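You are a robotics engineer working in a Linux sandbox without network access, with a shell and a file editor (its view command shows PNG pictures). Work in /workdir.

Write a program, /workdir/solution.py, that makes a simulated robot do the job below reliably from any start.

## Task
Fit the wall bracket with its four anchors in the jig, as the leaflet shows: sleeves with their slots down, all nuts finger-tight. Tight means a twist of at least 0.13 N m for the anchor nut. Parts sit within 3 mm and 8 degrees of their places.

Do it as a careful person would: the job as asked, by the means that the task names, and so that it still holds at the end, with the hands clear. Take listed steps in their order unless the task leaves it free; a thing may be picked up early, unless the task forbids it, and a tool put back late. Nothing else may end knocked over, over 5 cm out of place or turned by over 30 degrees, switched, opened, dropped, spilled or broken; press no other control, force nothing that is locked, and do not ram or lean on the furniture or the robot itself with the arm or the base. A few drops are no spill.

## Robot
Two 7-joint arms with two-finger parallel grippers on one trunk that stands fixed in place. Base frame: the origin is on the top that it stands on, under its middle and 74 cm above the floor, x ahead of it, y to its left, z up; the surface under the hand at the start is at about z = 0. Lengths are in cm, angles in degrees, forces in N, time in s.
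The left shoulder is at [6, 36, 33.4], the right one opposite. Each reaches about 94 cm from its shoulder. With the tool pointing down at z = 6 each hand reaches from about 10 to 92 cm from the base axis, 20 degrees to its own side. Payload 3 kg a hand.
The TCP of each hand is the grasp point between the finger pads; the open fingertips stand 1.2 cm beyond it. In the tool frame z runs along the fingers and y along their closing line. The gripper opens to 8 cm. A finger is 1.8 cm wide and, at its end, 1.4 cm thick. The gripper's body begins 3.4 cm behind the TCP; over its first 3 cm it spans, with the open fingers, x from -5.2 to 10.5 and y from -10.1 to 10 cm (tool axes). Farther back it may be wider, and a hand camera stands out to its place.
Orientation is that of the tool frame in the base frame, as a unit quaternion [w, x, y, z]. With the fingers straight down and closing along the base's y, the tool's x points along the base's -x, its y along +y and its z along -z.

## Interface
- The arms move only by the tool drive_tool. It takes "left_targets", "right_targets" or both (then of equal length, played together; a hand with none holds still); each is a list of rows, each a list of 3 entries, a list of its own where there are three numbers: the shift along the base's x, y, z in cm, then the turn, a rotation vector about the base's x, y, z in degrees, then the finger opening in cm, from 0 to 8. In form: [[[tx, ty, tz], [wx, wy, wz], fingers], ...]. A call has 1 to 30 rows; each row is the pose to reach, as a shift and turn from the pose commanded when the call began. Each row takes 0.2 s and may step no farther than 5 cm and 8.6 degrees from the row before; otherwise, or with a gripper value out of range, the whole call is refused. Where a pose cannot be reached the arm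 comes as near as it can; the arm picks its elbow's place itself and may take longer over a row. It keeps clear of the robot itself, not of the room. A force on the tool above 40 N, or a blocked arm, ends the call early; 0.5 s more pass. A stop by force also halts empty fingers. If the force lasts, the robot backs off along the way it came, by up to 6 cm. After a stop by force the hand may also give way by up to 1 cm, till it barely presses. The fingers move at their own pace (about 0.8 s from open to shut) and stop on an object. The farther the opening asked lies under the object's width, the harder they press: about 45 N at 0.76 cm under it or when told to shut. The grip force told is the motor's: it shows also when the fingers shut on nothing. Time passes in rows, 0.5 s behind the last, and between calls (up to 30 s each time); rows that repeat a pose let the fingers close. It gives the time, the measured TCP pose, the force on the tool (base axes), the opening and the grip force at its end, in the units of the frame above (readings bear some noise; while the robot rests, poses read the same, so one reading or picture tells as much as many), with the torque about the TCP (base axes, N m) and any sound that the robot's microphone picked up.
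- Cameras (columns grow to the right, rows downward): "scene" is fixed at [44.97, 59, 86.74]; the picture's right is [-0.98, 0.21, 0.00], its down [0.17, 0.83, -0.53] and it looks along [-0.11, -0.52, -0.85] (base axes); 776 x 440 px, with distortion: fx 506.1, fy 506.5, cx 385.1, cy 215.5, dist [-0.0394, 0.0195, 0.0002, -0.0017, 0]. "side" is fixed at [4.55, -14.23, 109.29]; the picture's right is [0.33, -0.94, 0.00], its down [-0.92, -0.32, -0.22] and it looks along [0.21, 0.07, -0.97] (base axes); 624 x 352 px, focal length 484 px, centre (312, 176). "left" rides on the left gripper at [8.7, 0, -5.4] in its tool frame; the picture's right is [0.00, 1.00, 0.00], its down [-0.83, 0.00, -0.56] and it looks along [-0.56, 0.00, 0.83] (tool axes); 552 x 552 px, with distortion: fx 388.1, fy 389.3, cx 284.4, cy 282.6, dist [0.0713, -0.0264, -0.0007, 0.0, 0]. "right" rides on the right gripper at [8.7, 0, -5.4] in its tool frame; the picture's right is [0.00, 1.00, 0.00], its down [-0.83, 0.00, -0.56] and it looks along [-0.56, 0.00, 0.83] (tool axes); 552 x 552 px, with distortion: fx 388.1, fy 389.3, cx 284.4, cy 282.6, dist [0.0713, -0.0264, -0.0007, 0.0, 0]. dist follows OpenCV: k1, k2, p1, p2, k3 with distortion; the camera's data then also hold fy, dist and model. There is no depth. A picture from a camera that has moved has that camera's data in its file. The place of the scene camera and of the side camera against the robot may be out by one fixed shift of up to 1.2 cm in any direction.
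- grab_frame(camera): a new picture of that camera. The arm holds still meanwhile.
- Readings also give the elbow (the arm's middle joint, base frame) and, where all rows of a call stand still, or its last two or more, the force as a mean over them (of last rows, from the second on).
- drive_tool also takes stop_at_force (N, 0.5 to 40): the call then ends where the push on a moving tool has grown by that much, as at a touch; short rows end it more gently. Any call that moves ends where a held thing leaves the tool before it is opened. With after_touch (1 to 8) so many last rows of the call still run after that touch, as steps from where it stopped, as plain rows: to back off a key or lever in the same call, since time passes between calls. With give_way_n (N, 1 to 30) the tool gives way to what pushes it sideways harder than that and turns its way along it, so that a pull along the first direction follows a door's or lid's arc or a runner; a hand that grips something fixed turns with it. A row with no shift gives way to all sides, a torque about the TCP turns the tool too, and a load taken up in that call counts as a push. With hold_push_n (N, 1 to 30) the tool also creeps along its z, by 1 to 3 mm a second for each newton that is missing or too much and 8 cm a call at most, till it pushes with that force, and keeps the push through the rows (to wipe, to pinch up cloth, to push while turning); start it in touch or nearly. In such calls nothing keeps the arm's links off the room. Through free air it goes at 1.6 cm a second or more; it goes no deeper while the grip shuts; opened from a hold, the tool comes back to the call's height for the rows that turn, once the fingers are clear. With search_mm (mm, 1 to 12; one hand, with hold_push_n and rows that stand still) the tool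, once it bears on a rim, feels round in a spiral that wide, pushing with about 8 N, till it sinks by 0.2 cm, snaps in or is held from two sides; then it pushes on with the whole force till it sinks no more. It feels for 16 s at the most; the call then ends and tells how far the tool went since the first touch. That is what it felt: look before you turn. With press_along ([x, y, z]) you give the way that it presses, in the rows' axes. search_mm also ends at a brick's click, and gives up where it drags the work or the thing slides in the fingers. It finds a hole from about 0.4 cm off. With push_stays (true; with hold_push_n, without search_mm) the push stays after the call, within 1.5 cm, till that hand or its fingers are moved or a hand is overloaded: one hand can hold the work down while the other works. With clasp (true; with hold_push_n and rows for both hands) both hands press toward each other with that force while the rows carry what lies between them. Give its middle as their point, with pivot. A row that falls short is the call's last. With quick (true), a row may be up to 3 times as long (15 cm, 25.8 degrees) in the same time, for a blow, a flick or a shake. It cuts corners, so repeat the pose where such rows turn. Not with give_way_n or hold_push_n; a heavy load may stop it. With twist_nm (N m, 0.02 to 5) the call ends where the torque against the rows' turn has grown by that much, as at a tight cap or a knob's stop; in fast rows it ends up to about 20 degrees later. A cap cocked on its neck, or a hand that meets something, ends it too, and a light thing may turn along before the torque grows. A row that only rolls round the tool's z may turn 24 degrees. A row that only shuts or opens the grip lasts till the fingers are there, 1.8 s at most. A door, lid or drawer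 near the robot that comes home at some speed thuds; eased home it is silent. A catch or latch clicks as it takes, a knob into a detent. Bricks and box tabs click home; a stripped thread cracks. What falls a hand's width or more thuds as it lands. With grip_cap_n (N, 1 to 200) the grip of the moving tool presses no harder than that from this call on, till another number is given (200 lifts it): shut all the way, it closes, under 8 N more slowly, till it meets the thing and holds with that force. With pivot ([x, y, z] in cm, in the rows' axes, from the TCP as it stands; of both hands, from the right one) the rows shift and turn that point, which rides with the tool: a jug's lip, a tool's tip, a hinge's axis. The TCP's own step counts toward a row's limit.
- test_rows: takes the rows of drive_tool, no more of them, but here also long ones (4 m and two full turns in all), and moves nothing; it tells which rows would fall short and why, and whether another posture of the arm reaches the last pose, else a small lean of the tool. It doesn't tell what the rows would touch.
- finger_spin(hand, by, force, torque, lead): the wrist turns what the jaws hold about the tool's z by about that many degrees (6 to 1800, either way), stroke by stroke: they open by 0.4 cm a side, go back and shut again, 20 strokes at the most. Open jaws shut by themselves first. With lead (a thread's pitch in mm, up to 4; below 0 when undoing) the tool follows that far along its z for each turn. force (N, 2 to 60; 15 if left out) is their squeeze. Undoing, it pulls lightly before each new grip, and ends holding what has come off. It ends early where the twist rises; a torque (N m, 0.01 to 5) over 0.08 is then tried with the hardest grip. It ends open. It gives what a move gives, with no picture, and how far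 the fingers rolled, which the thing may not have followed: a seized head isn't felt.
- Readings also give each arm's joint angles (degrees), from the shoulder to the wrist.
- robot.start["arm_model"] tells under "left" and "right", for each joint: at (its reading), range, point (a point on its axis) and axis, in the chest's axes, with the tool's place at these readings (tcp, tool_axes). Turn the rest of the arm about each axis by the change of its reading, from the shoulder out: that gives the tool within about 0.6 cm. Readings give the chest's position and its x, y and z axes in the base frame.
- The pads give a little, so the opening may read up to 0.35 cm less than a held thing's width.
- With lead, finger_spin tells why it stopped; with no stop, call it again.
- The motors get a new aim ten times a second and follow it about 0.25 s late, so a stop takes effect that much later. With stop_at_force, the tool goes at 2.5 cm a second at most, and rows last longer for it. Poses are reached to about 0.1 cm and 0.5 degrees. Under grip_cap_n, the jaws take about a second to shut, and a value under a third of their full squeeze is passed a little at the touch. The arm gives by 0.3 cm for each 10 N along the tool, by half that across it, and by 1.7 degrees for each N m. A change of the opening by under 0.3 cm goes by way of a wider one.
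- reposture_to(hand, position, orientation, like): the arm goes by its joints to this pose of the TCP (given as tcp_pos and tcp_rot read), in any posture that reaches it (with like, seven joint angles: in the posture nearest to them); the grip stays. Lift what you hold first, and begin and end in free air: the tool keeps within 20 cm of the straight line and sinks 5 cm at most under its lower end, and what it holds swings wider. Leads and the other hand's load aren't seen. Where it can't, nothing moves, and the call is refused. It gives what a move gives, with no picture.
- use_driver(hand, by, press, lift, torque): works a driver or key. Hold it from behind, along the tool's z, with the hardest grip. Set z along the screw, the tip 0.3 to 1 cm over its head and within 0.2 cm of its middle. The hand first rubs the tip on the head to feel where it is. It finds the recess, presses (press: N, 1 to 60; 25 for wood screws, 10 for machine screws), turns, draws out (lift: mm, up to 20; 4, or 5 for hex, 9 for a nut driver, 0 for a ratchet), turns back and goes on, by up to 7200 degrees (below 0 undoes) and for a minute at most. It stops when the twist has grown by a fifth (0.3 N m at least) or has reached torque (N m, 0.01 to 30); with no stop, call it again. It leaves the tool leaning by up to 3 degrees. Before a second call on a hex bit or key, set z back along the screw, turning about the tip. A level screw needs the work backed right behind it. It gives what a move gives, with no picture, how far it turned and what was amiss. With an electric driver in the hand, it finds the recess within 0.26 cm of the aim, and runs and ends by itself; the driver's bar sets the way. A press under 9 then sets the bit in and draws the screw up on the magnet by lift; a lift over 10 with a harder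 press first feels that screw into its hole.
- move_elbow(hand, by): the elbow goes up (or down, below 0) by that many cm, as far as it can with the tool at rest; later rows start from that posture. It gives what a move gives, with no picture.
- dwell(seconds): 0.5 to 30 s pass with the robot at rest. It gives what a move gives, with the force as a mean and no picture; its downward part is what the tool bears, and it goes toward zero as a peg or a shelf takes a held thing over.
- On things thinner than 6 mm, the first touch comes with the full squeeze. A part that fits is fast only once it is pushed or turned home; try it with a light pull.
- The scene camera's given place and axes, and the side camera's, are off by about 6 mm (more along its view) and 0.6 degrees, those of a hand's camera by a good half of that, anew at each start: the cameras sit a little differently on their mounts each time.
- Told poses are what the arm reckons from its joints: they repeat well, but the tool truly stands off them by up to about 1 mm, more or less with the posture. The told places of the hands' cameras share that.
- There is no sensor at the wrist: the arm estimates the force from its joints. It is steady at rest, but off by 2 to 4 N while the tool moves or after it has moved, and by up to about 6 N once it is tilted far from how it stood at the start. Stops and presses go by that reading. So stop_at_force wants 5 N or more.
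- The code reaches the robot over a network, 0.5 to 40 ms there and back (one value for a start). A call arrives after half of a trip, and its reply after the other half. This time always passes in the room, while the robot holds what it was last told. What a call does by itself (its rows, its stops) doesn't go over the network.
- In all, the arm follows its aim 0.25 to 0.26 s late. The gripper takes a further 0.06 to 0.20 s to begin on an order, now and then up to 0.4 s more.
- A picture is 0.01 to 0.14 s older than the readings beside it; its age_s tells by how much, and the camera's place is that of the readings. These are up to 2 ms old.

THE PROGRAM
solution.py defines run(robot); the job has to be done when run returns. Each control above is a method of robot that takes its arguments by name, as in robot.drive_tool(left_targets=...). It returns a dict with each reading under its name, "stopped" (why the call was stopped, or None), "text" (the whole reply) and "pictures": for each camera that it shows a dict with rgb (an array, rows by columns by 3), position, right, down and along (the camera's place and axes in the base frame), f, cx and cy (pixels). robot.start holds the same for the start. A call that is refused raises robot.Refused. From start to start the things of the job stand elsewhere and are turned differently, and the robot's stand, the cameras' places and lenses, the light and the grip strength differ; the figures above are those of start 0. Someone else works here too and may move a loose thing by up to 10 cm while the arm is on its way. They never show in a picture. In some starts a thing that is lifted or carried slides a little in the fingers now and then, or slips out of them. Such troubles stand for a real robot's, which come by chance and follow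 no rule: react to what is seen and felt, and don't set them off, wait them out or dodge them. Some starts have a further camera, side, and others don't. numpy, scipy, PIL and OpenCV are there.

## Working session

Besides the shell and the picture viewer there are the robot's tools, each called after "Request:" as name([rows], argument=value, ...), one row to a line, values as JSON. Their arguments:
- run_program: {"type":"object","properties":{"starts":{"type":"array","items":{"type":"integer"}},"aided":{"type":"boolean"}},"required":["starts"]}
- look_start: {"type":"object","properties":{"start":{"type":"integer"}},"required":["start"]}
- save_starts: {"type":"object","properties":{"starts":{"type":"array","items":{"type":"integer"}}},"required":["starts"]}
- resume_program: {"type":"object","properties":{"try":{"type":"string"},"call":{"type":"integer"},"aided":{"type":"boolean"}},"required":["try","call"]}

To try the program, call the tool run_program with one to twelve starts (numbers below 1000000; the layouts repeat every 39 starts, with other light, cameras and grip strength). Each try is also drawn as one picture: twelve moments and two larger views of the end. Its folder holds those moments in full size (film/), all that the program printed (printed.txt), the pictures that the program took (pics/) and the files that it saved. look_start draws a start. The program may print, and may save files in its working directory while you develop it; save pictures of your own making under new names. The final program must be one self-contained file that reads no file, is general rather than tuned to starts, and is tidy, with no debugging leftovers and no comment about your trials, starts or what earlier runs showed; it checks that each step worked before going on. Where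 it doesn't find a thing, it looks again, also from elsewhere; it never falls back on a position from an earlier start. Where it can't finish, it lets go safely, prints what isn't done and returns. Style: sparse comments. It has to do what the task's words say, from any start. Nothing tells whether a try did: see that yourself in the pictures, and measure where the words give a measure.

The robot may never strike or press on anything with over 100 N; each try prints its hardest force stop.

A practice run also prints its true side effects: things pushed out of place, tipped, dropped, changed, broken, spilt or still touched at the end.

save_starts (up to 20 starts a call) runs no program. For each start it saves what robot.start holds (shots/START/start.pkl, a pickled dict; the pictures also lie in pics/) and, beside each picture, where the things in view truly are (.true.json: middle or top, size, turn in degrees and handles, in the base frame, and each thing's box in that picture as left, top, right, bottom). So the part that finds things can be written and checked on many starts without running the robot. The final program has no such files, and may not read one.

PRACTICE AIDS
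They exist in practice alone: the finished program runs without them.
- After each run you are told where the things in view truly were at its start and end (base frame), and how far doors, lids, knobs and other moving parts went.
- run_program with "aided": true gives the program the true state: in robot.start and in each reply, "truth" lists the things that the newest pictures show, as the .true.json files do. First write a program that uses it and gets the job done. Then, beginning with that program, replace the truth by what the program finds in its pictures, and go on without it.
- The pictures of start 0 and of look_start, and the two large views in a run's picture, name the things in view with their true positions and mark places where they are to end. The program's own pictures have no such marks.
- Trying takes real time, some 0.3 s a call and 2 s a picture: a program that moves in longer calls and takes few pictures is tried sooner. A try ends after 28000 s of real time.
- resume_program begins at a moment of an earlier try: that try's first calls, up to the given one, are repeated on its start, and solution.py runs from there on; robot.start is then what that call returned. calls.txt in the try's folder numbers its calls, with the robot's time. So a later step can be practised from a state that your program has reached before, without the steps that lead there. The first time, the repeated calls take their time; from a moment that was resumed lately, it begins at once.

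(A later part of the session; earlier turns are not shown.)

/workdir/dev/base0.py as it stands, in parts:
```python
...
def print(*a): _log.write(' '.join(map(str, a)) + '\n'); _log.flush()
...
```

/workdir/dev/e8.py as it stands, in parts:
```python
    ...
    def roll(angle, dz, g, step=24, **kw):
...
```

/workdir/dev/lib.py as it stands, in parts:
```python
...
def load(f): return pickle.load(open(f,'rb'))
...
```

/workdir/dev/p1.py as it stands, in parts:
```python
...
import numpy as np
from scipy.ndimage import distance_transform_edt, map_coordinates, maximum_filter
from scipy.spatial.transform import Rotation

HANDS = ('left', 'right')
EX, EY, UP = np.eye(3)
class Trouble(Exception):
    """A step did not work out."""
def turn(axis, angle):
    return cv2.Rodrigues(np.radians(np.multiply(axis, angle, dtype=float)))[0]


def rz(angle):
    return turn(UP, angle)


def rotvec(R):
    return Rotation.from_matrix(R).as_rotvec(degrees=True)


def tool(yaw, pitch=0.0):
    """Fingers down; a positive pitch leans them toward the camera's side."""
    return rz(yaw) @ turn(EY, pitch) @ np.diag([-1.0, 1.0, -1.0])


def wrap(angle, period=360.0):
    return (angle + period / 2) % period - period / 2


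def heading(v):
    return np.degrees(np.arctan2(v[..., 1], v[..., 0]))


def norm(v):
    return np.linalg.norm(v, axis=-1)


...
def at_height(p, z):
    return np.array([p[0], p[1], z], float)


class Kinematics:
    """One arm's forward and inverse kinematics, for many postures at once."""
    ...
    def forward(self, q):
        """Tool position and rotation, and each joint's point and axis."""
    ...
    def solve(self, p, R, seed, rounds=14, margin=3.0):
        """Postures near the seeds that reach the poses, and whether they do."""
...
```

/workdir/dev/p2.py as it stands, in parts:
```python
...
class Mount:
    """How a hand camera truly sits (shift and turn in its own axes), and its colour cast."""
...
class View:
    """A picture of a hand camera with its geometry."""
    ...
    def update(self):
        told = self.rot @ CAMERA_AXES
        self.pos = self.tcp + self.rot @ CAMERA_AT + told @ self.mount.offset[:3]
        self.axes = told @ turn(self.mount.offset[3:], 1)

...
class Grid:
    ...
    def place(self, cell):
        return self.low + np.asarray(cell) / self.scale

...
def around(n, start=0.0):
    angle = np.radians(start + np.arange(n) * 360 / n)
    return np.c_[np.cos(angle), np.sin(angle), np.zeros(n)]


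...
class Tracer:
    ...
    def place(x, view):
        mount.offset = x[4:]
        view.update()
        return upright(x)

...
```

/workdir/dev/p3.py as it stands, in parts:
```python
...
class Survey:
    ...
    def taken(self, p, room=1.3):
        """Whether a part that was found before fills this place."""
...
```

```bash
cd /workdir/dev; cat > p4.py <<'E'


def box_points(half, heights, middle=(0, 0), spacing=0.5):
    x, y = (c + np.linspace(-h, h, int(2 * h / spacing) + 2) for c, h in zip(middle, half))
    return np.array(list(itertools.product(x, y, heights)))


def pipe_points(radius, heights, middle=(0, 0), n=12):
    return np.vstack([radius * around(n) + at_height(middle, z) for z in heights])


def placed(points, place):
    return points @ rz(place[3]).T + at_height(place, 0)


SOLIDS = {
    'bolt': np.vstack([pipe_points(1.08, (0, 0.8)), pipe_points(0.6, np.linspace(1.4, 9.4, 13), n=8)]),
    'sleeve': pipe_points(0.8, np.linspace(0, 6, 10)),
    'bracket': np.vstack([box_points(PLATE_HALF, [0, PLATE_TOP])]
                         + [box_points((np.sqrt(2.3 ** 2 - max(z - 2.3, 0) ** 2) + 0.01, 0.22), [z], (0, y))
                            for y in (-1.43, 1.43) for z in (1.2, 2.3, 3.0, 3.6, 4.1, 4.45, 4.59)]),
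    'washer': pipe_points(1.3, (0, 0.25), n=16),
    'nut': pipe_points(1.05, (0, 0.5, 1))}
JIG_POINTS = np.vstack([box_points(JIG_HALF, [DECK])] + [box_points((1.2, 1.2), [0.4], (0, y)) for y in (-10.1, 10.1)]
                       + [pipe_points(0.45, [0.7], (0, y)) for y in (-10.1, 10.1)]
                       + [pipe_points(r, [SOCKET_TOP], c, 20) for c in CORNERS for r in (1.3, SOCKET_RADIUS)])
MAST_POINTS = np.vstack([pipe_points(5.5, (1, 3, 5, 7), n=24), box_points((9.8, 2.7), (8, 11.3), (-1.5, 0), 1.0)]
                        + [pipe_points(2.3, [z], (2.9 - 0.23 * z, 0), 8) for z in range(12, 80, 2)])


def solid(part):
    return SOLIDS[part.kind] @ part.rot.T + part.pos


def board_points(name, place):
    half, top = BOARDS[name]
    extra = {'rack': [box_points(half, [top / 2], spacing=1.0)], 'pegs': [pipe_points(0.5, [2.8], p) for p in STATIONS],
             'washers': [box_points((0.55, 10), [RAIL], (2.5, 0))]}
    return placed(np.vstack([box_points(half, [top])] + extra[name]), place)


def leaflet_points(place):
    points = box_points(LEAFLET_HALF, [0], spacing=1.2)
    points[:, 2] = np.minimum((points[:, 0] + LEAFLET_HALF[0]) * np.tan(np.radians(LEAFLET_SLOPE)), 25.5)
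    sides = points[np.abs(points[:, 1]) > LEAFLET_HALF[1] - 0.1]
    return placed(np.vstack([points] + [sides * [1, 1, k] for k in np.arange(0, 1, 0.1)]), place)


def hand_boxes(gap):
    """The hand's half on its +y side: low corner, high corner and the margin to keep. The fingers come first."""
    g = gap / 2
    return [((-0.9, g, -0.6), (0.9, g + 1.4, 1.2), 0.12), ((-1.0, g + 0.1, -2.0), (1.0, g + 2.05, -0.6), 0.15),
            ((-1.05, g + 0.3, -3.4), (1.05, g + 2.7, -2.0), 0.2), ((-3.2, 0, -10.5), (3.2, 10.1, -3.4), 0.4),
            ((-5.2, 0, -8.3), (-3.0, 1.8, -4.5), 0.35), ((3.0, 0, -9.0), (7.0, 1.0, -4.6), 0.4),
            ((6.9, 0, -7.2), (10.5, 1.5, -3.6), 0.4), ((-4.8, 0, -21.0), (4.8, 4.8, -10.5), 0.8),
            ((-4.0, 0, -16.0), (4.0, 8.8, -11.0), 0.8)]


def hand_corners(gap, first=0):
    corners = np.array([c for low, high, _ in hand_boxes(gap)[first:] for c in itertools.product(*zip(low, high))])
    return np.vstack([corners, corners * [1, -1, 1]])


def lowest(R, gap, held=None):
    """How far the hand and its load reach below the TCP."""
    points = hand_corners(gap) if held is None else np.vstack([hand_corners(gap), solid(held)])
    return -(R[..., 2, :] @ points.T).min(-1)


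def hand_room(cloud, p, R, gap, most=2.0):
    """The room between the hand and the cloud or the table at each pose, beyond the margins."""
    room = np.minimum((p[:, 2:] + R[:, 2] @ hand_corners(gap, 3).T).min(1) - 0.35, most)
    floor = (p[:, 2] - lowest(R, gap)).min() - most
    cloud = cloud[(cloud[:, 2] > floor) & ((cloud > p.min(0) - 24) & (cloud < p.max(0) + 24)).all(1)].astype(np.float32)
    for k in np.nonzero(room > 0)[0]:
        local = (cloud - p[k].astype(np.float32)) @ R[k].astype(np.float32)
        local[:, 1] = np.abs(local[:, 1])
        local = local[(local[:, 2] < 1.2 + most) & (np.abs(local[:, :2]) < 10.5 + most).all(1)]
        for low, high, margin in hand_boxes(gap) if len(local) else ():
            outside = np.maximum(np.maximum(np.float32(low) - local, local - np.float32(high)), 0)
            room[k] = min(room[k], np.sqrt(np.einsum('ij,ij->i', outside, outside).min()) - margin)
            if room[k] < 0:
                break
    return room


# Points in the hand, and how far the robot keeps each from the axis of an arm's base.
GUARDS = np.array([[0, y, -2.44, 12.83] for y in (-6.1, -3, 0, 3, 6.1)] + [[0, y, -4.3, 14.17] for y in (-2, 2)]
                  + [[0, 0, z, 17.25] for z in (-12, -16)] + [[9.3, 0, -5.4, 9.76]])
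TRUNK = np.array([0.6, 0, 5.1])


class Arm:
    """One arm: what it can reach, and how it is moved."""

    def __init__(self, robot, hand, readings):
        self.robot, self.hand, self.readings = robot, hand, readings
        self.side = 1 if hand == 'left' else -1
        self.kin = Kinematics(readings['arm_model'][hand], np.array(readings['chest position']), np.array(readings['chest axes']))
        self.base = self.kin.base + [0.44, 0, 0]
        self.opening = min(8.0, self.read('finger_gap'))
        self.mount, self.other, self.jig, self.held, self.width = Mount(), None, None, None, 0.0
        self.parked = False

    def read(self, name):
        return self.readings[f'{self.hand}_{name}']

    def pose(self):
        return np.array(self.read('tcp_pos'), float), Rotation.from_quat(np.roll(self.read('tcp_rot'), -1)).as_matrix()

    def joints(self):
        return np.array(self.read('joint angles'), float)

    def seeds(self, p, R):
        bearing, q = heading(p - self.kin.base), np.tile([0.0, 0, 0, 130, 0, 55, 0], (len(p), 1))
        middle = (self.kin.low[6] + self.kin.high[6]) / 2
        q[:, 0] = bearing * self.kin.axes[0, 2]
        q[:, 6] = middle + wrap(self.roll_sense() * (heading(R[:, :, 1]) - 90 - bearing) - middle)
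        return q

    def roll_sense(self):
        """How the last joint's reading follows the yaw of a hand that points down."""
        return -np.sign(self.kin.axes[6] @ self.kin.rot[:, 2])

    def links(self, q):
        """Points along the arm from the shoulder to the hand."""
        tcp, rot, points, _ = self.kin.forward(q)
        chain = [points[:, 1], points[:, 3], points[:, 4], tcp - 21 * rot[:, :, 2], tcp - 7 * rot[:, :, 2]]
        return np.stack([a + (b - a) * k / n for a, b, n in zip(chain, chain[1:], (4, 7, 2, 3)) for k in range(1, n + 1)], 1)

    def body_room(self, p, R):
        """The room between the hand and the robot's bases and trunk."""
        points = p[:, None] + GUARDS[:, :3] @ R.transpose(0, 2, 1)
        waist = 0.176 * np.clip(points[..., 2] - 10.7, 0, 10) + np.clip(points[..., 2] - 38, 0, 99)
        rooms = [norm(points[..., :2] - arm.base[:2]) + waist for arm in (self, self.other)]
        rooms.append(norm(np.maximum(points - TRUNK, [-99, -99, 0])) + 4.4)
        return (np.min(rooms, 0) - GUARDS[:, 3]).min(1) - 0.3

    def link_room(self, q, cloud):
        """The room around the arm's links, with the other arm parked."""
        links, tall = self.links(q), cloud[cloud[:, 2] > 5]
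        room = np.minimum(cKDTree(tall).query(links[:, :-3])[0].min(1), links[:, :-3, 2].min(1)) - 7.5
        return np.minimum(room, cKDTree(self.other.links(self.other.rest())[0]).query(links)[0].min(1) - 14)

    def rest(self):
        """The posture in which the arm is out of the other's way."""
        bearing = 50 * self.side
        p, R = at_height(self.kin.base + 35 * rz(bearing) @ EX, 42)[None], tool(bearing)[None]
        return self.kin.solve(p, R, self.seeds(p, R))[0][0]

    def rate(self, p, R, gap, cloud, seed=None):
        """Postures for tool poses, and a cost that is infinite where they can't be taken."""
        q, cost = np.zeros((len(p), 7)), np.full(len(p), np.inf)
        body = self.body_room(p, R)
        k = np.nonzero((body > 0) & (norm(p - self.kin.base) < 100))[0]
        if len(k):
            q[k], solved = self.kin.solve(p[k], R[k], self.seeds(p[k], R[k]) if seed is None else seed, 24)
            k = k[solved & (np.abs(q[k, 2]) < 70) & (np.abs(q[k, 4]) < 115) & (q[k, 3] > 22)]
        if len(k):
            room = np.minimum(hand_room(cloud, p[k], R[k], gap), self.link_room(q[k], cloud))
            slack = np.minimum(q[k] - self.kin.low, self.kin.high - q[k]).min(1)
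            strain = np.clip(1 - slack / 15, 0, 1) + np.clip(1 - body[k] / 1.5, 0, 1) + np.clip(1.3 - q[k, 3] / 60, 0, 1)
            cost[k] = np.where(room > 0, 2 * np.clip(1 - room / 1.2, 0, 1) ** 2 + strain, np.inf)
        return q, cost

    def call(self, name, **arguments):
        reply = getattr(self.robot, name)(**arguments)
        self.readings.update({key: value for key, value in reply.items() if key.startswith(HANDS)})
        note('  call', self.hand, name, reply['clock'], self.pose()[0], self.read('finger_gap'), self.read('ft_force'), self.joints(), remarks(reply))
        if self.held is not None and self.read('finger_gap') < self.width - 0.45:
            kind, self.held = self.held.kind, None
            raise Trouble(f'a {kind} slipped out of the fingers')
        return reply

    def drive(self, rows, **options):
        rows = [[[float(v) for v in shift], [float(v) for v in turned], float(self.opening)] for shift, turned in rows]
        return self.call('drive_tool', **{self.hand + '_targets': rows}, **options)

    def rows(self, poses, step):
        """Rows from where the tool is, each with the number of the pose that it leads to."""
        here, turned = self.pose()
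        p0, R0, out = here, turned, []
        for index, (p, R) in enumerate(poses):
            w = rotvec(R @ R0.T)
            n = max(1, int(np.ceil(max(norm(p - p0) / step, norm(w) / 8.0))))
            out += [((p0 + (p - p0) * k / n - here, rotvec(turn(w, k / n) @ R0 @ turned.T)), index + (k == n)) for k in range(1, n + 1)]
            p0, R0 = p, R
        return out

    def follow(self, poses, step=4.5, rest=0, **options):
        """Drives through the poses; tells whether it got to the end without a stop."""
        self.parked = False
        for _ in range(8):
            rows = self.rows(poses, step)
            batch = [row for row, _ in rows[:21]]
            reply = self.drive(batch + batch[-1:] * rest * (len(rows) <= 21), **options)
            if reply['stopped'] and not options:
                raise Trouble('the arm met something')
            if reply['stopped']:
                return False
            if len(rows) <= 21:
                break
            poses = poses[rows[20][1]:]
        p, R = self.pose()
        if norm(p - poses[-1][0]) > 0.8 or norm(rotvec(R @ poses[-1][1].T)) > 4:
            raise Trouble('a pose was out of reach')
        return True

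    def move(self, p, R=None, **how):
        return self.follow([(np.array(p, float), self.pose()[1] if R is None else R)], **how)

    def settle(self, p, R, point=np.zeros(3)):
        """Brings a point of the tool closely to where it is at the pose p, R."""
        self.move(p, R, rest=1)
        for _ in range(3):
            here, turned = self.pose()
            miss = p + R @ point - here - turned @ point
            if norm(miss[:2]) < 0.035 and norm(rotvec(R @ turned.T)) < 0.6:
                break
            self.move(p, R, rest=1) if norm(rotvec(R @ turned.T)) > 0.6 else self.move(here + miss, rest=1)

    def descend(self, z, step=0.15, force=7.0):
        """Goes straight down to the height z unless it touches something first."""
        p, R = self.pose()
        return p[2] <= z or self.move(at_height(p, z), R, step=step, stop_at_force=force)

    def fingers(self, opening):
        self.opening = float(np.clip(opening, 0, 8))
        self.drive([(np.zeros(3), np.zeros(3))])
        return self.read('finger_gap')

    def let_go(self, opening):
        self.held = None
        self.fingers(opening)

    def can_follow(self, poses):
        p0, R0 = self.pose()
        rows = [[list(map(float, p - p0)), list(map(float, rotvec(R @ R0.T))), self.opening] for p, R in poses]
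        text = self.robot.test_rows(**{self.hand + '_targets': rows})['text']
        note('  test', text)
        return 'fall short' not in text

    def reposture(self, q, p=None, R=None):
        """Goes by the joints; tells whether the robot found a way."""
        if p is None:
            p, R = (value[0] for value in self.kin.forward(q)[:2])
        self.parked = False
        try:
            reply = self.call('reposture_to', hand=self.hand, position=list(map(float, p)), like=list(map(float, q)),
                              orientation=list(map(float, np.roll(Rotation.from_matrix(R).as_quat(), 1))))
        except self.robot.Refused:
            return False
        return not reply['stopped']

    def look(self):
        picture = self.robot.grab_frame(camera=self.hand)['pictures'][self.hand]
        return View(picture, self.pose()[0], self.read('finger_gap'), self.mount)
E
python - <<'E'
s=open('/workdir/dev/p1.py').read()
s=s.replace("from scipy.spatial.transform","from scipy.spatial import cKDTree\nfrom scipy.spatial.transform").replace("distance_transform_edt, ","")
open('/workdir/dev/p1.py','w').write(s)
import pickle,glob
for f in glob.glob('/workdir/runs/009_start8*/reach.pkl')[:1]:
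    o=pickle.load(open(f,'rb'))[0]
    seen=set()
    for x in o:
        k=x[4][:25]
        if k not in seen: seen.add(k); print(repr(x[4]))
E
```

```text
"left hand would fall short: row 2 (row 2: the arm would meet the robot's body; short by 2.5 cm and 0.0 degrees; no clear posture reaches the last pose from here; it does with the tool turned by [-10.0, 13.0, 25.0] degrees about the base axes)"
'every row is in reach'
```

```bash
cd /workdir/dev; wc -l p*.py; tail -5 p4.py; head -12 p1.py
```

```text
   94 p1.py
  423 p2.py
  279 p3.py
  257 p4.py
 1053 total
        return not reply['stopped']

    def look(self):
        picture = self.robot.grab_frame(camera=self.hand)['pictures'][self.hand]
        return View(picture, self.pose()[0], self.read('finger_gap'), self.mount)
"""Fits the wall bracket with its four anchors in the jig. Lengths in cm, angles in degrees."""
import itertools

import cv2
import numpy as np
from scipy.ndimage import map_coordinates, maximum_filter
from scipy.spatial import cKDTree
from scipy.spatial.transform import Rotation

HANDS = ('left', 'right')
EX, EY, UP = np.eye(3)
```

```bash
cd /workdir/dev; wc -l p1.py p2.py p3.py p4.py lib.py e7.py e8.py; cat p1.py p2.py
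```

```text
   94 p1.py
  423 p2.py
  279 p3.py
  257 p4.py
   36 lib.py
   67 e7.py
   67 e8.py
 1223 total
"""Fits the wall bracket with its four anchors in the jig. Lengths in cm, angles in degrees."""
import itertools

import cv2
import numpy as np
from scipy.ndimage import map_coordinates, maximum_filter
from scipy.spatial import cKDTree
from scipy.spatial.transform import Rotation

HANDS = ('left', 'right')
EX, EY, UP = np.eye(3)


class Trouble(Exception):
    """A step did not work out."""


def turn(axis, angle):
    return cv2.Rodrigues(np.radians(np.multiply(axis, angle, dtype=float)))[0]


def rz(angle):
    return turn(UP, angle)


def rotvec(R):
    return Rotation.from_matrix(R).as_rotvec(degrees=True)


def tool(yaw, pitch=0.0):
    """Fingers down; a positive pitch leans them toward the camera's side."""
    return rz(yaw) @ turn(EY, pitch) @ np.diag([-1.0, 1.0, -1.0])


def wrap(angle, period=360.0):
    return (angle + period / 2) % period - period / 2


def heading(v):
    return np.degrees(np.arctan2(v[..., 1], v[..., 0]))


def norm(v):
    return np.linalg.norm(v, axis=-1)


def unit(v):
    return v / np.maximum(norm(v), 1e-9)[..., None]


def at_height(p, z):
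    return np.array([p[0], p[1], z], float)


class Kinematics:
    """One arm's forward and inverse kinematics, for many postures at once."""

    def __init__(self, model, origin, axes):
        self.at = np.array(model['at'], float)
        self.low, self.high = np.array(model['range'], float).T
        self.points = np.array(model['point']) @ axes + origin
        self.axes = unit(np.array(model['axis']) @ axes)
        self.tcp = np.array(model['tcp']) @ axes + origin
        self.rot = Rotation.from_matrix((np.array(model['tool_axes']) @ axes).T).as_matrix()
        self.skew = np.array([np.cross(np.eye(3), a) for a in self.axes])
        self.base = self.points[0]

    def forward(self, q):
        """Tool position and rotation, and each joint's point and axis."""
        d = np.radians(np.atleast_2d(q) - self.at)
        R, t = np.tile(np.eye(3), (len(d), 1, 1)), np.zeros((len(d), 3))
        points, axes = [], []
        for j, K in enumerate(self.skew):
            points.append(R @ self.points[j] + t)
            axes.append(R @ self.axes[j])
            R = R @ (np.eye(3) + np.sin(d[:, j, None, None]) * K + (1 - np.cos(d[:, j, None, None])) * (K @ K))
            t = points[-1] - R @ self.points[j]
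        return R @ self.tcp + t, R @ self.rot, np.stack(points, 1), np.stack(axes, 1)

    def solve(self, p, R, seed, rounds=14, margin=3.0):
        """Postures near the seeds that reach the poses, and whether they do."""
        q = np.array(np.broadcast_to(seed, (len(p), 7)), float)
        low, high = self.low + margin, self.high - margin
        free = np.ones(q.shape)
        for k in range(rounds + 1):
            pos, rot, points, axes = self.forward(q)
            miss = np.c_[(p - pos) / 25, np.radians(rotvec(R @ rot.transpose(0, 2, 1)))]
            if k == rounds or norm(miss).max() < 2e-4:
                return q, norm(miss) < 4e-3
            J = np.concatenate([np.cross(axes, pos[:, None] - points) / 25, axes], 2) * free[..., None]
            step = np.degrees(J @ np.linalg.solve(J.transpose(0, 2, 1) @ J + 1e-3 * np.eye(6), miss[..., None]))[..., 0]
            q += step * np.minimum(1, 35 / np.abs(step).max(1, keepdims=True).clip(1e-9))
            free = np.where((q < low) | (q > high), 0.05, 1.0)
            q = q.clip(low, high)


CAMERA_AT = np.array([8.68, 0.0, -5.42])
CAMERA_AXES = np.array([[0, -0.8263, -0.5632], [1, 0, 0], [0, -0.5632, 0.8263]])
TABLE_COLOUR = np.array([88.0, 125.0, 114.0])


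class Mount:
    """How a hand camera truly sits (shift and turn in its own axes), and its colour cast."""

    def __init__(self):
        self.offset = np.zeros(6)
        self.gain = np.ones(3, np.float32)


class View:
    """A picture of a hand camera with its geometry."""

    def __init__(self, picture, tcp, gap, mount):
        self.rgb, self.tcp, self.gap, self.mount = picture['rgb'], tcp, gap, mount
        told = np.array([picture['right'], picture['down'], picture['along']]).T
        self.rot = Rotation.from_matrix(told @ CAMERA_AXES.T).as_matrix()
        self.focal = np.array([picture['f'], picture.get('fy', picture['f'])])
        self.centre = np.array([picture['cx'], picture['cy']])
        self.dist = np.array(picture.get('dist', np.zeros(5)), float)
        self.size = np.array(self.rgb.shape[1::-1])
        self.update()

    def update(self):
        told = self.rot @ CAMERA_AXES
        self.pos = self.tcp + self.rot @ CAMERA_AT + told @ self.mount.offset[:3]
        self.axes = told @ turn(self.mount.offset[3:], 1)

    def project(self, points):
        q = (points - self.pos) @ self.axes
        x, y = (np.clip(q[..., k] / np.maximum(q[..., 2], 0.5), -1.2, 1.2) for k in (0, 1))
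        r, (k1, k2, p1, p2) = x * x + y * y, self.dist[:4]
        g = 1 + k1 * r + k2 * r * r
        bent = [x * g + 2 * p1 * x * y + p2 * (r + 2 * x * x), y * g + p1 * (r + 2 * y * y) + 2 * p2 * x * y]
        return np.stack(bent, -1) * self.focal + self.centre

    def image(self):
        return self.rgb.astype(np.float32) * self.mount.gain

    def open_area(self, pad=0.45):
        """Mask of the pixels that the fingers leave free."""
        mask = np.ones(self.size[::-1], np.uint8)
        for side in (-1, 1):
            inner = self.gap / 2 - pad / 2
            for span in (((1.0 + pad, inner, 1.7 + pad), (-0.9, inner, 1.7 + pad)),
                         ((-0.4, inner + 0.8, 1.0 + pad), (-3.4, inner + 0.8, 2.4 + pad))):
                corners = [[x, side * (y0 + y), z] for z, y0, w in span for y in (0, w) for x in (-1.0, 1.0)]
                pixels = self.project(self.tcp + np.array(corners) @ self.rot.T)
                cv2.fillConvexPoly(mask, cv2.convexHull(pixels.astype(np.int32)), 0)
        mask[[0, 1, -2, -1]] = mask[:, [0, 1, -2, -1]] = 0
        return mask

    def flatten(self, grid, z):
        """The picture as seen from above on the level z, and where it holds."""
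        coarse = self.project(np.dstack([grid.coarse, np.full(grid.coarse.shape[:2], z)])).astype(np.float32)
        pixels = cv2.resize(coarse, None, fx=grid.STRIDE, fy=grid.STRIDE)[grid.crop]
        valid = cv2.remap(self.open_area(), pixels, None, cv2.INTER_NEAREST)
        return cv2.remap(self.image(), pixels, None, cv2.INTER_LINEAR), valid


class Grid:
    """A raster on the table: rows along x, columns along y."""
    STRIDE = 8

    def __init__(self, low, high, scale):
        self.low, self.scale = np.array(low, float), scale
        self.shape = tuple(np.ceil((np.array(high) - low) * scale).astype(int))
        n, k = self.STRIDE, [np.arange(-1, s // self.STRIDE + 2) for s in self.shape]
        self.coarse = self.place(np.dstack(np.meshgrid(*k, indexing='ij')) * n + (n - 1) / 2)
        self.crop = np.s_[n:n + self.shape[0], n:n + self.shape[1]]

    def place(self, cell):
        return self.low + np.asarray(cell) / self.scale

    def places(self):
        return self.place(np.moveaxis(np.indices(self.shape), 0, -1))

    def cell(self, p):
        return (np.asarray(p)[..., :2] - self.low) * self.scale

    def read(self, raster, p):
        return map_coordinates(raster, np.moveaxis(self.cell(p), -1, 0), order=1)


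def balance(views):
    """Sets a camera's colour gain by the table's green."""
    pixels = np.concatenate([v.rgb[:380:4, ::4].reshape(-1, 3) for v in views]).astype(np.float32) + 1
    green = (pixels[:, 1] + pixels[:, 2]) / 2 / pixels[:, 0]
    table = pixels[(green > np.percentile(green, 60)) & (green < np.percentile(green, 95))]
    views[0].mount.gain = (TABLE_COLOUR / np.median(table, 0)).astype(np.float32)


# Part sizes. A part's own z runs along its axis, from its lower end as it is fitted.
DECK, RAIL = 1.2, 2.0
JIG_HALF, SOCKET_RADIUS, SOCKET_TOP = np.array([6.1, 8.88]), 1.84, 2.2
CORNERS = np.array([[3.2, 5.2, 0], [3.2, -5.2, 0], [-3.2, 5.2, 0], [-3.2, -5.2, 0]])
PLATE_HALF, PLATE_TOP, LUG_TOP = np.array([4.8, 7.0]), 0.4, 4.6
LENGTH = {'bolt': 9.4, 'sleeve': 6.0, 'bracket': LUG_TOP, 'washer': 0.25, 'nut': 1.0}
RADIUS = {'bolt': 0.6, 'sleeve': 0.8, 'bracket': 1.65, 'washer': 1.3, 'nut': 0.95}
SEAT = {'bolt': DECK, 'sleeve': 2.8, 'bracket': 8.8, 'washer': 9.2, 'nut': 9.45}
TIP = DECK + LENGTH['bolt']


def edge(points, along, outward, sign):
    """Edge samples; sign is 1 where the outer side is the brighter one, 0 where that is unknown."""
    n = len(points)
    return np.c_[points, np.broadcast_to(along, (n, 3)), np.broadcast_to(outward, (n, 3)), np.broadcast_to(sign, n)]


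def line(a, b, outward, sign=0, n=8):
    a, b = np.array(a, float), np.array(b, float)
    return edge(a + np.outer((np.arange(n) + 0.5) / n, b - a), unit(b - a), outward, sign)


def around(n, start=0.0):
    angle = np.radians(start + np.arange(n) * 360 / n)
    return np.c_[np.cos(angle), np.sin(angle), np.zeros(n)]


def circle(radius, z, sign=0, n=32, centre=(0, 0, 0)):
    out = around(n)
    return edge(out * radius + at_height(centre, z), np.cross(UP, out), out, sign)


def faces(edges, eye, by=0.0):
    """Which edge samples lie on the side that is turned to the eye."""
    return (unit(eye - edges[:, :3]) * edges[:, 6:9]).sum(1) > by


def rim(radius, low, high, eye, sign=0, n=32, centre=(0, 0, 0)):
    """The two arcs that bound a cylinder as seen from above."""
    top, foot = circle(radius, high, sign, n, centre), circle(radius, low, sign, n, centre)
    return np.where(faces(top, eye)[:, None], foot, top)


def flanks(radius, low, high, eye, n=12):
    far = max(norm(eye[:2]), 1e-6)
    if far < radius * 1.6:
        return np.zeros((0, 10))
    outs = [rz(heading(eye) + s * np.degrees(np.arccos(radius / far))) @ EX for s in (-1, 1)]
    return np.vstack([line(o * radius + low * UP, o * radius + high * UP, o, 0, n) for o in outs])


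def slab(half, top, eye, sign, n):
    out = []
    for k, s in itertools.product((0, 1), (-1, 1)):
        normal, run = s * np.eye(3)[k], 0.92 * half[1 - k] * np.eye(3)[1 - k]
        near = normal @ eye > half[k]
        middle = normal * half[k] + UP * (0 if near else top)
        if not (near and sign < 0):
            out.append(line(middle - run, middle + run, normal, sign, n))
    return np.vstack(out)


def barrel(radius, low, high, eye):
    ends = [circle(radius, z, 0, 28) for z in (low, high)]
    ends = [end if shown else end[faces(end, eye)] for end, shown in zip(ends, (eye[2] < low, eye[2] > high))]
    return np.vstack(ends + [flanks(radius, low, high, eye, int(2 * (high - low)) + 1)])


def bore(radius, low, high, eye, sign=0):
    if low - 0.15 * norm(eye) < eye[2] < high + 0.15 * norm(eye):
        return np.zeros((0, 10))
    return circle(radius, high if eye[2] > high else low, sign, 28)


def hexagon(low, high, eye, n=5):
    """The bounds of a hex prism whose flats face along its x."""
    out, normals = [], around(6)
    near = normals @ eye > 0.95
    for k, normal in enumerate(normals):
        run = 0.42 * np.cross(UP, normal)
        for z, shown in ((low, eye[2] < low), (high, eye[2] > high)):
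            if near[k] or shown:
                out.append(line(0.95 * normal + z * UP - run, 0.95 * normal + z * UP + run, normal, 0, n))
        if near[k] or near[k - 1]:
            corner, count = unit(normal + normals[k - 1]), 1 + int(6 * norm(unit(eye)[:2]) ** 2)
            out.append(line(1.09 * corner + (low + 0.1) * UP, 1.09 * corner + (high - 0.1) * UP, corner, 0, count))
    return np.vstack(out)


def jig_edges(eye):
    rings = [rim(SOCKET_RADIUS, DECK, SOCKET_TOP, eye, 1, 40, c) for c in CORNERS]
    return np.vstack(rings + [slab(JIG_HALF, DECK, eye, -1, 24)])


def tip_edges(eye, low=8.3):
    """The threaded end of a bolt."""
    shoulder = circle(0.59, 9.27, 0, 28)
    if eye[2] < 9.4:
        return np.vstack([shoulder[faces(shoulder, eye)], flanks(0.59, low, 9.27, eye, 8)])
    return np.vstack([circle(0.48, 9.4, 0, 20), shoulder[~faces(shoulder, eye, 0.1)], flanks(0.59, low, 9.27, eye, 8)])


def bolt_edges(eye):
    head = hexagon(0, 0.8, eye)
    hidden = (head[:, 2] > 0.7) & (head[:, :2] @ unit(eye[:2]) < -0.55) & (eye[2] > norm(eye[:2]) / 2)
    return np.vstack([tip_edges(eye, 6.0), flanks(0.6, 2.2, 6.0, eye, 8), head[~hidden]])


def stud_edges(eye):
    """A bolt whose head is sunk in a hole."""
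    return np.vstack([tip_edges(eye, 6.0), flanks(0.6, 2.6, 6.0, eye, 8)])


def sleeve_edges(eye):
    return np.vstack([barrel(0.8, 0, 6, eye), bore(0.63, 0, 6, eye, 1)])


def washer_edges(eye):
    return np.vstack([barrel(1.3, 0, 0.25, eye), bore(0.65, 0, 0.25, eye)])


def nut_edges(eye):
    return np.vstack([hexagon(0, 1, eye), bore(0.6, 0, 1, eye)])


def bracket_edges(eye):
    holes = [rim(0.72, PLATE_TOP, 0, eye, -1, 20, c) for c in CORNERS]
    return np.vstack(holes + [slab(PLATE_HALF, PLATE_TOP, eye, 1, 24)])


EDGES = {'bolt': bolt_edges, 'sleeve': sleeve_edges, 'bracket': bracket_edges, 'washer': washer_edges, 'nut': nut_edges}


class Part:
    """A part's kind and pose, and how well the pictures bear it out."""

    def __init__(self, kind, pos, rot=np.eye(3), score=0.0):
        self.kind, self.pos, self.rot, self.score = kind, np.array(pos, float), rot, score
        self.axis = rot[:, 2]
        self.middle = self.pos + self.axis * LENGTH[kind] / 2
        self.top = self.pos + self.axis * LENGTH[kind]
        self.tilt = np.degrees(np.arccos(np.clip(self.axis[2], -1, 1)))
        self.lying = self.tilt > 50
        self.yaw = heading(self.axis if self.lying else rot[:, 0])

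    @classmethod
    def centred(cls, kind, middle, rot, score=0.0):
        return cls(kind, middle - rot[:, 2] * LENGTH[kind] / 2, rot, score)

    def carried(self, p, R):
        """This part, given in a frame, as seen from the frame in which that one has the pose p, R."""
        return Part(self.kind, p + R @ self.pos, R @ self.rot, self.score)


class Tracer:
    """Finds a model's edges in one view."""

    def __init__(self, view, hidden=None):
        self.view, self.free = view, view.open_area()
        if hidden is not None:
            cv2.fillConvexPoly(self.free, cv2.convexHull(view.project(hidden).astype(np.int32)), 0)
        self.smooth = cv2.GaussianBlur(view.image(), (0, 0), 0.8)

    def shows(self, p):
        return self.sample(self.free, self.view.project(p + 1.2 * around(4))[None], cv2.INTER_NEAREST).all()

    def locate(self, edges, R, t):
        """Pixels of the edge samples, their outward normals, and which of them are in sight."""
        points = edges[:, :3] @ R.T + t
        pixels = self.view.project(points)
        run = unit(self.view.project(points + 0.01 * edges[:, 3:6] @ R.T) - pixels)
        normals = run[:, ::-1] * [1, -1]
        outward = self.view.project(points + 0.01 * edges[:, 6:9] @ R.T) - pixels
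        normals *= np.where((outward * normals).sum(1) < 0, -1, 1)[:, None]
        return pixels, normals, self.sample(self.free, pixels[:, None], cv2.INTER_NEAREST)[:, 0] > 0

    @staticmethod
    def sample(raster, pixels, how=cv2.INTER_LINEAR):
        return cv2.remap(raster, pixels.astype(np.float32), None, how)

    def step(self, pixels, normals, signs):
        """The contrast across each edge, for pixels of shape (edges, trials, 2)."""
        half = 0.5 * normals[:, None]
        change = self.sample(self.smooth, pixels + half) - self.sample(self.smooth, pixels - half)
        return np.where(signs[:, None] == 0, norm(change) / 1.73, change.mean(2) * signs[:, None])

    def score(self, edges, R, t, shifts):
        """How well the picture bears the model out at each shift (summed), and the number of samples."""
        pixels, normals, seen = self.locate(edges, R, t)
        if seen.sum() < 4:
            return np.zeros(len(shifts)), 0
        edges, pixels, normals = edges[seen], pixels[seen], normals[seen]
        points = edges[:, :3] @ R.T + t
        slope = np.stack([self.view.project(points + 0.1 * axis) - pixels for axis in np.eye(3)], 1) * 10
        pixels = pixels[:, None] + shifts @ slope
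        across = self.step(pixels, normals, edges[:, 9])
        along = self.step(pixels, normals[:, ::-1] * [1, -1], np.zeros(len(edges)))
        clean = np.maximum(across - 0.8 * along - 0.5, 0)
        return (clean / (clean + 4)).sum(0), len(edges)

    def trace(self, edges, R, t, reach):
        """The clearest edge within reach (pixels) of each sample, with its normal and weight."""
        pixels, normals, seen = self.locate(edges, R, t)
        offsets = np.arange(-reach, reach + 0.01, 0.25)
        contrast = self.step(pixels[:, None] + offsets[:, None] * normals[:, None], normals, edges[:, 9])
        contrast = cv2.GaussianBlur(contrast.astype(np.float32), (7, 1), 1.5)
        before, here, after = contrast[:, :-2], contrast[:, 1:-1], contrast[:, 2:]
        peaks = np.where((here >= before) & (here > after), here * (1 - 0.6 * (offsets[1:-1] / reach) ** 2), 0)
        best = np.arange(len(edges)), peaks.argmax(1)
        a, b, c = before[best], here[best], after[best]
        offset = offsets[1:-1][best[1]] + 0.125 * (a - c) / np.minimum(a - 2 * b + c, -1e-6)
        strength = np.maximum(peaks[best] - 1.5, 0) * seen
        return pixels + offset.clip(-reach, reach)[:, None] * normals, normals, strength / (strength + 4)


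def fit(tracers, model, place, guess, spread, reaches=(4, 2.5, 2), start=None):
    """Robust least squares of place(x, view) -> (R, t) on the traced edges; spread is each number's prior."""
    guess, spread = np.array(guess, float), np.array(spread, float)
    x = guess if start is None else np.array(start, float)
    for reach in reaches:
        marks = []
        for tracer in tracers:
            R, t = place(x, tracer.view)
            edges = model((tracer.view.pos - t) @ R)
            marks.append((tracer.view, edges[:, :3], *tracer.trace(edges, R, t, reach)))

        def misses(y):
            poses = ((view, *place(y, view), points, found, normals) for view, points, found, normals, _ in marks)
            return np.concatenate([((view.project(points @ R.T + t) - found) * normals).sum(1)
                                   for view, R, t, points, found, normals in poses])

        miss, trust = misses(x), np.concatenate([mark[-1] for mark in marks])
        J = np.stack([(misses(x + 0.01 * step) - miss) / 0.01 for step in np.diag(spread)], 1)
        off, step = (x - guess) / spread, np.zeros(len(x))
        for _ in range(8):
            weighted = J.T * (trust / (1 + ((miss + J @ step) / max(0.5, reach / 3)) ** 2))
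            step = -np.linalg.solve(weighted @ J + np.eye(len(x)), weighted @ miss + off)
        x = x + step * spread
    return x


def support(tracers, model, place, x, shifts=np.zeros((1, 3))):
    """The share of the model's outline that the pictures bear out, for each shift."""
    total, count, full = 0, 0, 0
    for tracer in tracers:
        R, t = place(x, tracer.view)
        edges = model((tracer.view.pos - t) @ R)
        score, seen = tracer.score(edges, R, t, shifts)
        total, count, full = total + score, count + seen, max(full, len(edges))
    return total / max(count, 0.6 * full)


def upright(x, view=None):
    return rz(x[3]), np.array(x[:3])


def calibrate(views, jig):
    """Fits the jig's x, y, z and yaw together with the mount of the camera that took the views."""
    mount = views[0].mount

    def place(x, view):
        mount.offset = x[4:]
        view.update()
        return upright(x)

    tracers = [Tracer(v) for v in views]
    x = fit(tracers, jig_edges, place, np.r_[jig, np.zeros(6)], [2, 2, 0.05, 5] + [0.5] * 6, (14, 10, 7, 4, 2.5, 2),
            np.r_[jig, mount.offset])
    return x[:4], support(tracers, jig_edges, place, x)[0]


def lattice(*spans):
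    """All combinations of the steps within the reaches, given as (reach, step) for each axis."""
    steps = [np.arange(-round(reach / step), round(reach / step) + 1) * step for reach, step in spans]
    return np.array(list(itertools.product(*steps)))


def model_of(part):
    return stud_edges if part.kind == 'bolt' and not part.lying else EDGES[part.kind]


def seek(tracers, guesses, reach=0.4, rise=0.0, model=None):
    """The guesses, each shifted to where the pictures bear it out best, the best one first."""
    step = max(0.08, reach / 6)
    shifts, out = lattice((reach, step), (reach, step), (rise, 0.2)), []
    for part in guesses:
        scores = support(tracers, model or model_of(part), lambda x, view: (part.rot, part.pos), None, shifts)
        out.append(Part(part.kind, part.pos + shifts[scores.argmax()], part.rot, scores.max()))
    return sorted(out, key=lambda part: -part.score)


def refine(tracers, part, rise=0.05, lean=0.3, model=None):
    """Fits a part that is about known; rise and lean tell how free its height and its tilt are."""
    model = model or model_of(part)

    def place(x, view=None):
        R = turn(x[3:], 1) @ part.rot
        return R, part.middle + x[:3] - R[:, 2] * LENGTH[part.kind] / 2

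    x = fit(tracers, model, place, np.zeros(6), [0.3, 0.3, rise, lean, lean, 8], (3.5, 2.5, 2))
    return Part(part.kind, *place(x)[::-1], support(tracers, model, place, x)[0])


def spun(part, angles):
    return [Part.centred(part.kind, part.middle, rz(a) @ part.rot) for a in angles]


def flipped(part):
    return Part.centred(part.kind, part.middle, part.rot @ turn(EX, 180), part.score)


def slot_side(tracers, sleeve):
    """Above zero where the sleeve's slots show at its own lower end, below where they show at the other."""
    total = 0.0
    for tracer in tracers:
        eye = (tracer.view.pos - sleeve.pos) @ sleeve.rot
        if norm(eye[:2]) < 0.3 * abs(eye[2] - 3):
            continue
        ring = 0.8 * around(90, heading(eye) - 64)[:33]
        points = ring[:, None] + np.r_[np.linspace(0.3, 2.4, 12), np.linspace(3.6, 5.7, 12)][:, None] * UP
        pixels = tracer.view.project(points @ sleeve.rot.T + sleeve.pos)
        if tracer.sample(tracer.free, pixels, cv2.INTER_NEAREST).all():
            shade = np.median(np.log(tracer.sample(tracer.smooth, pixels).mean(2) + 10).reshape(-1, 2, 12), 2)
            dips = np.minimum(shade[:-8], shade[8:]) - shade[4:-4]
            total += dips[:, 0].max() - dips[:, 1].max()
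    return total
```

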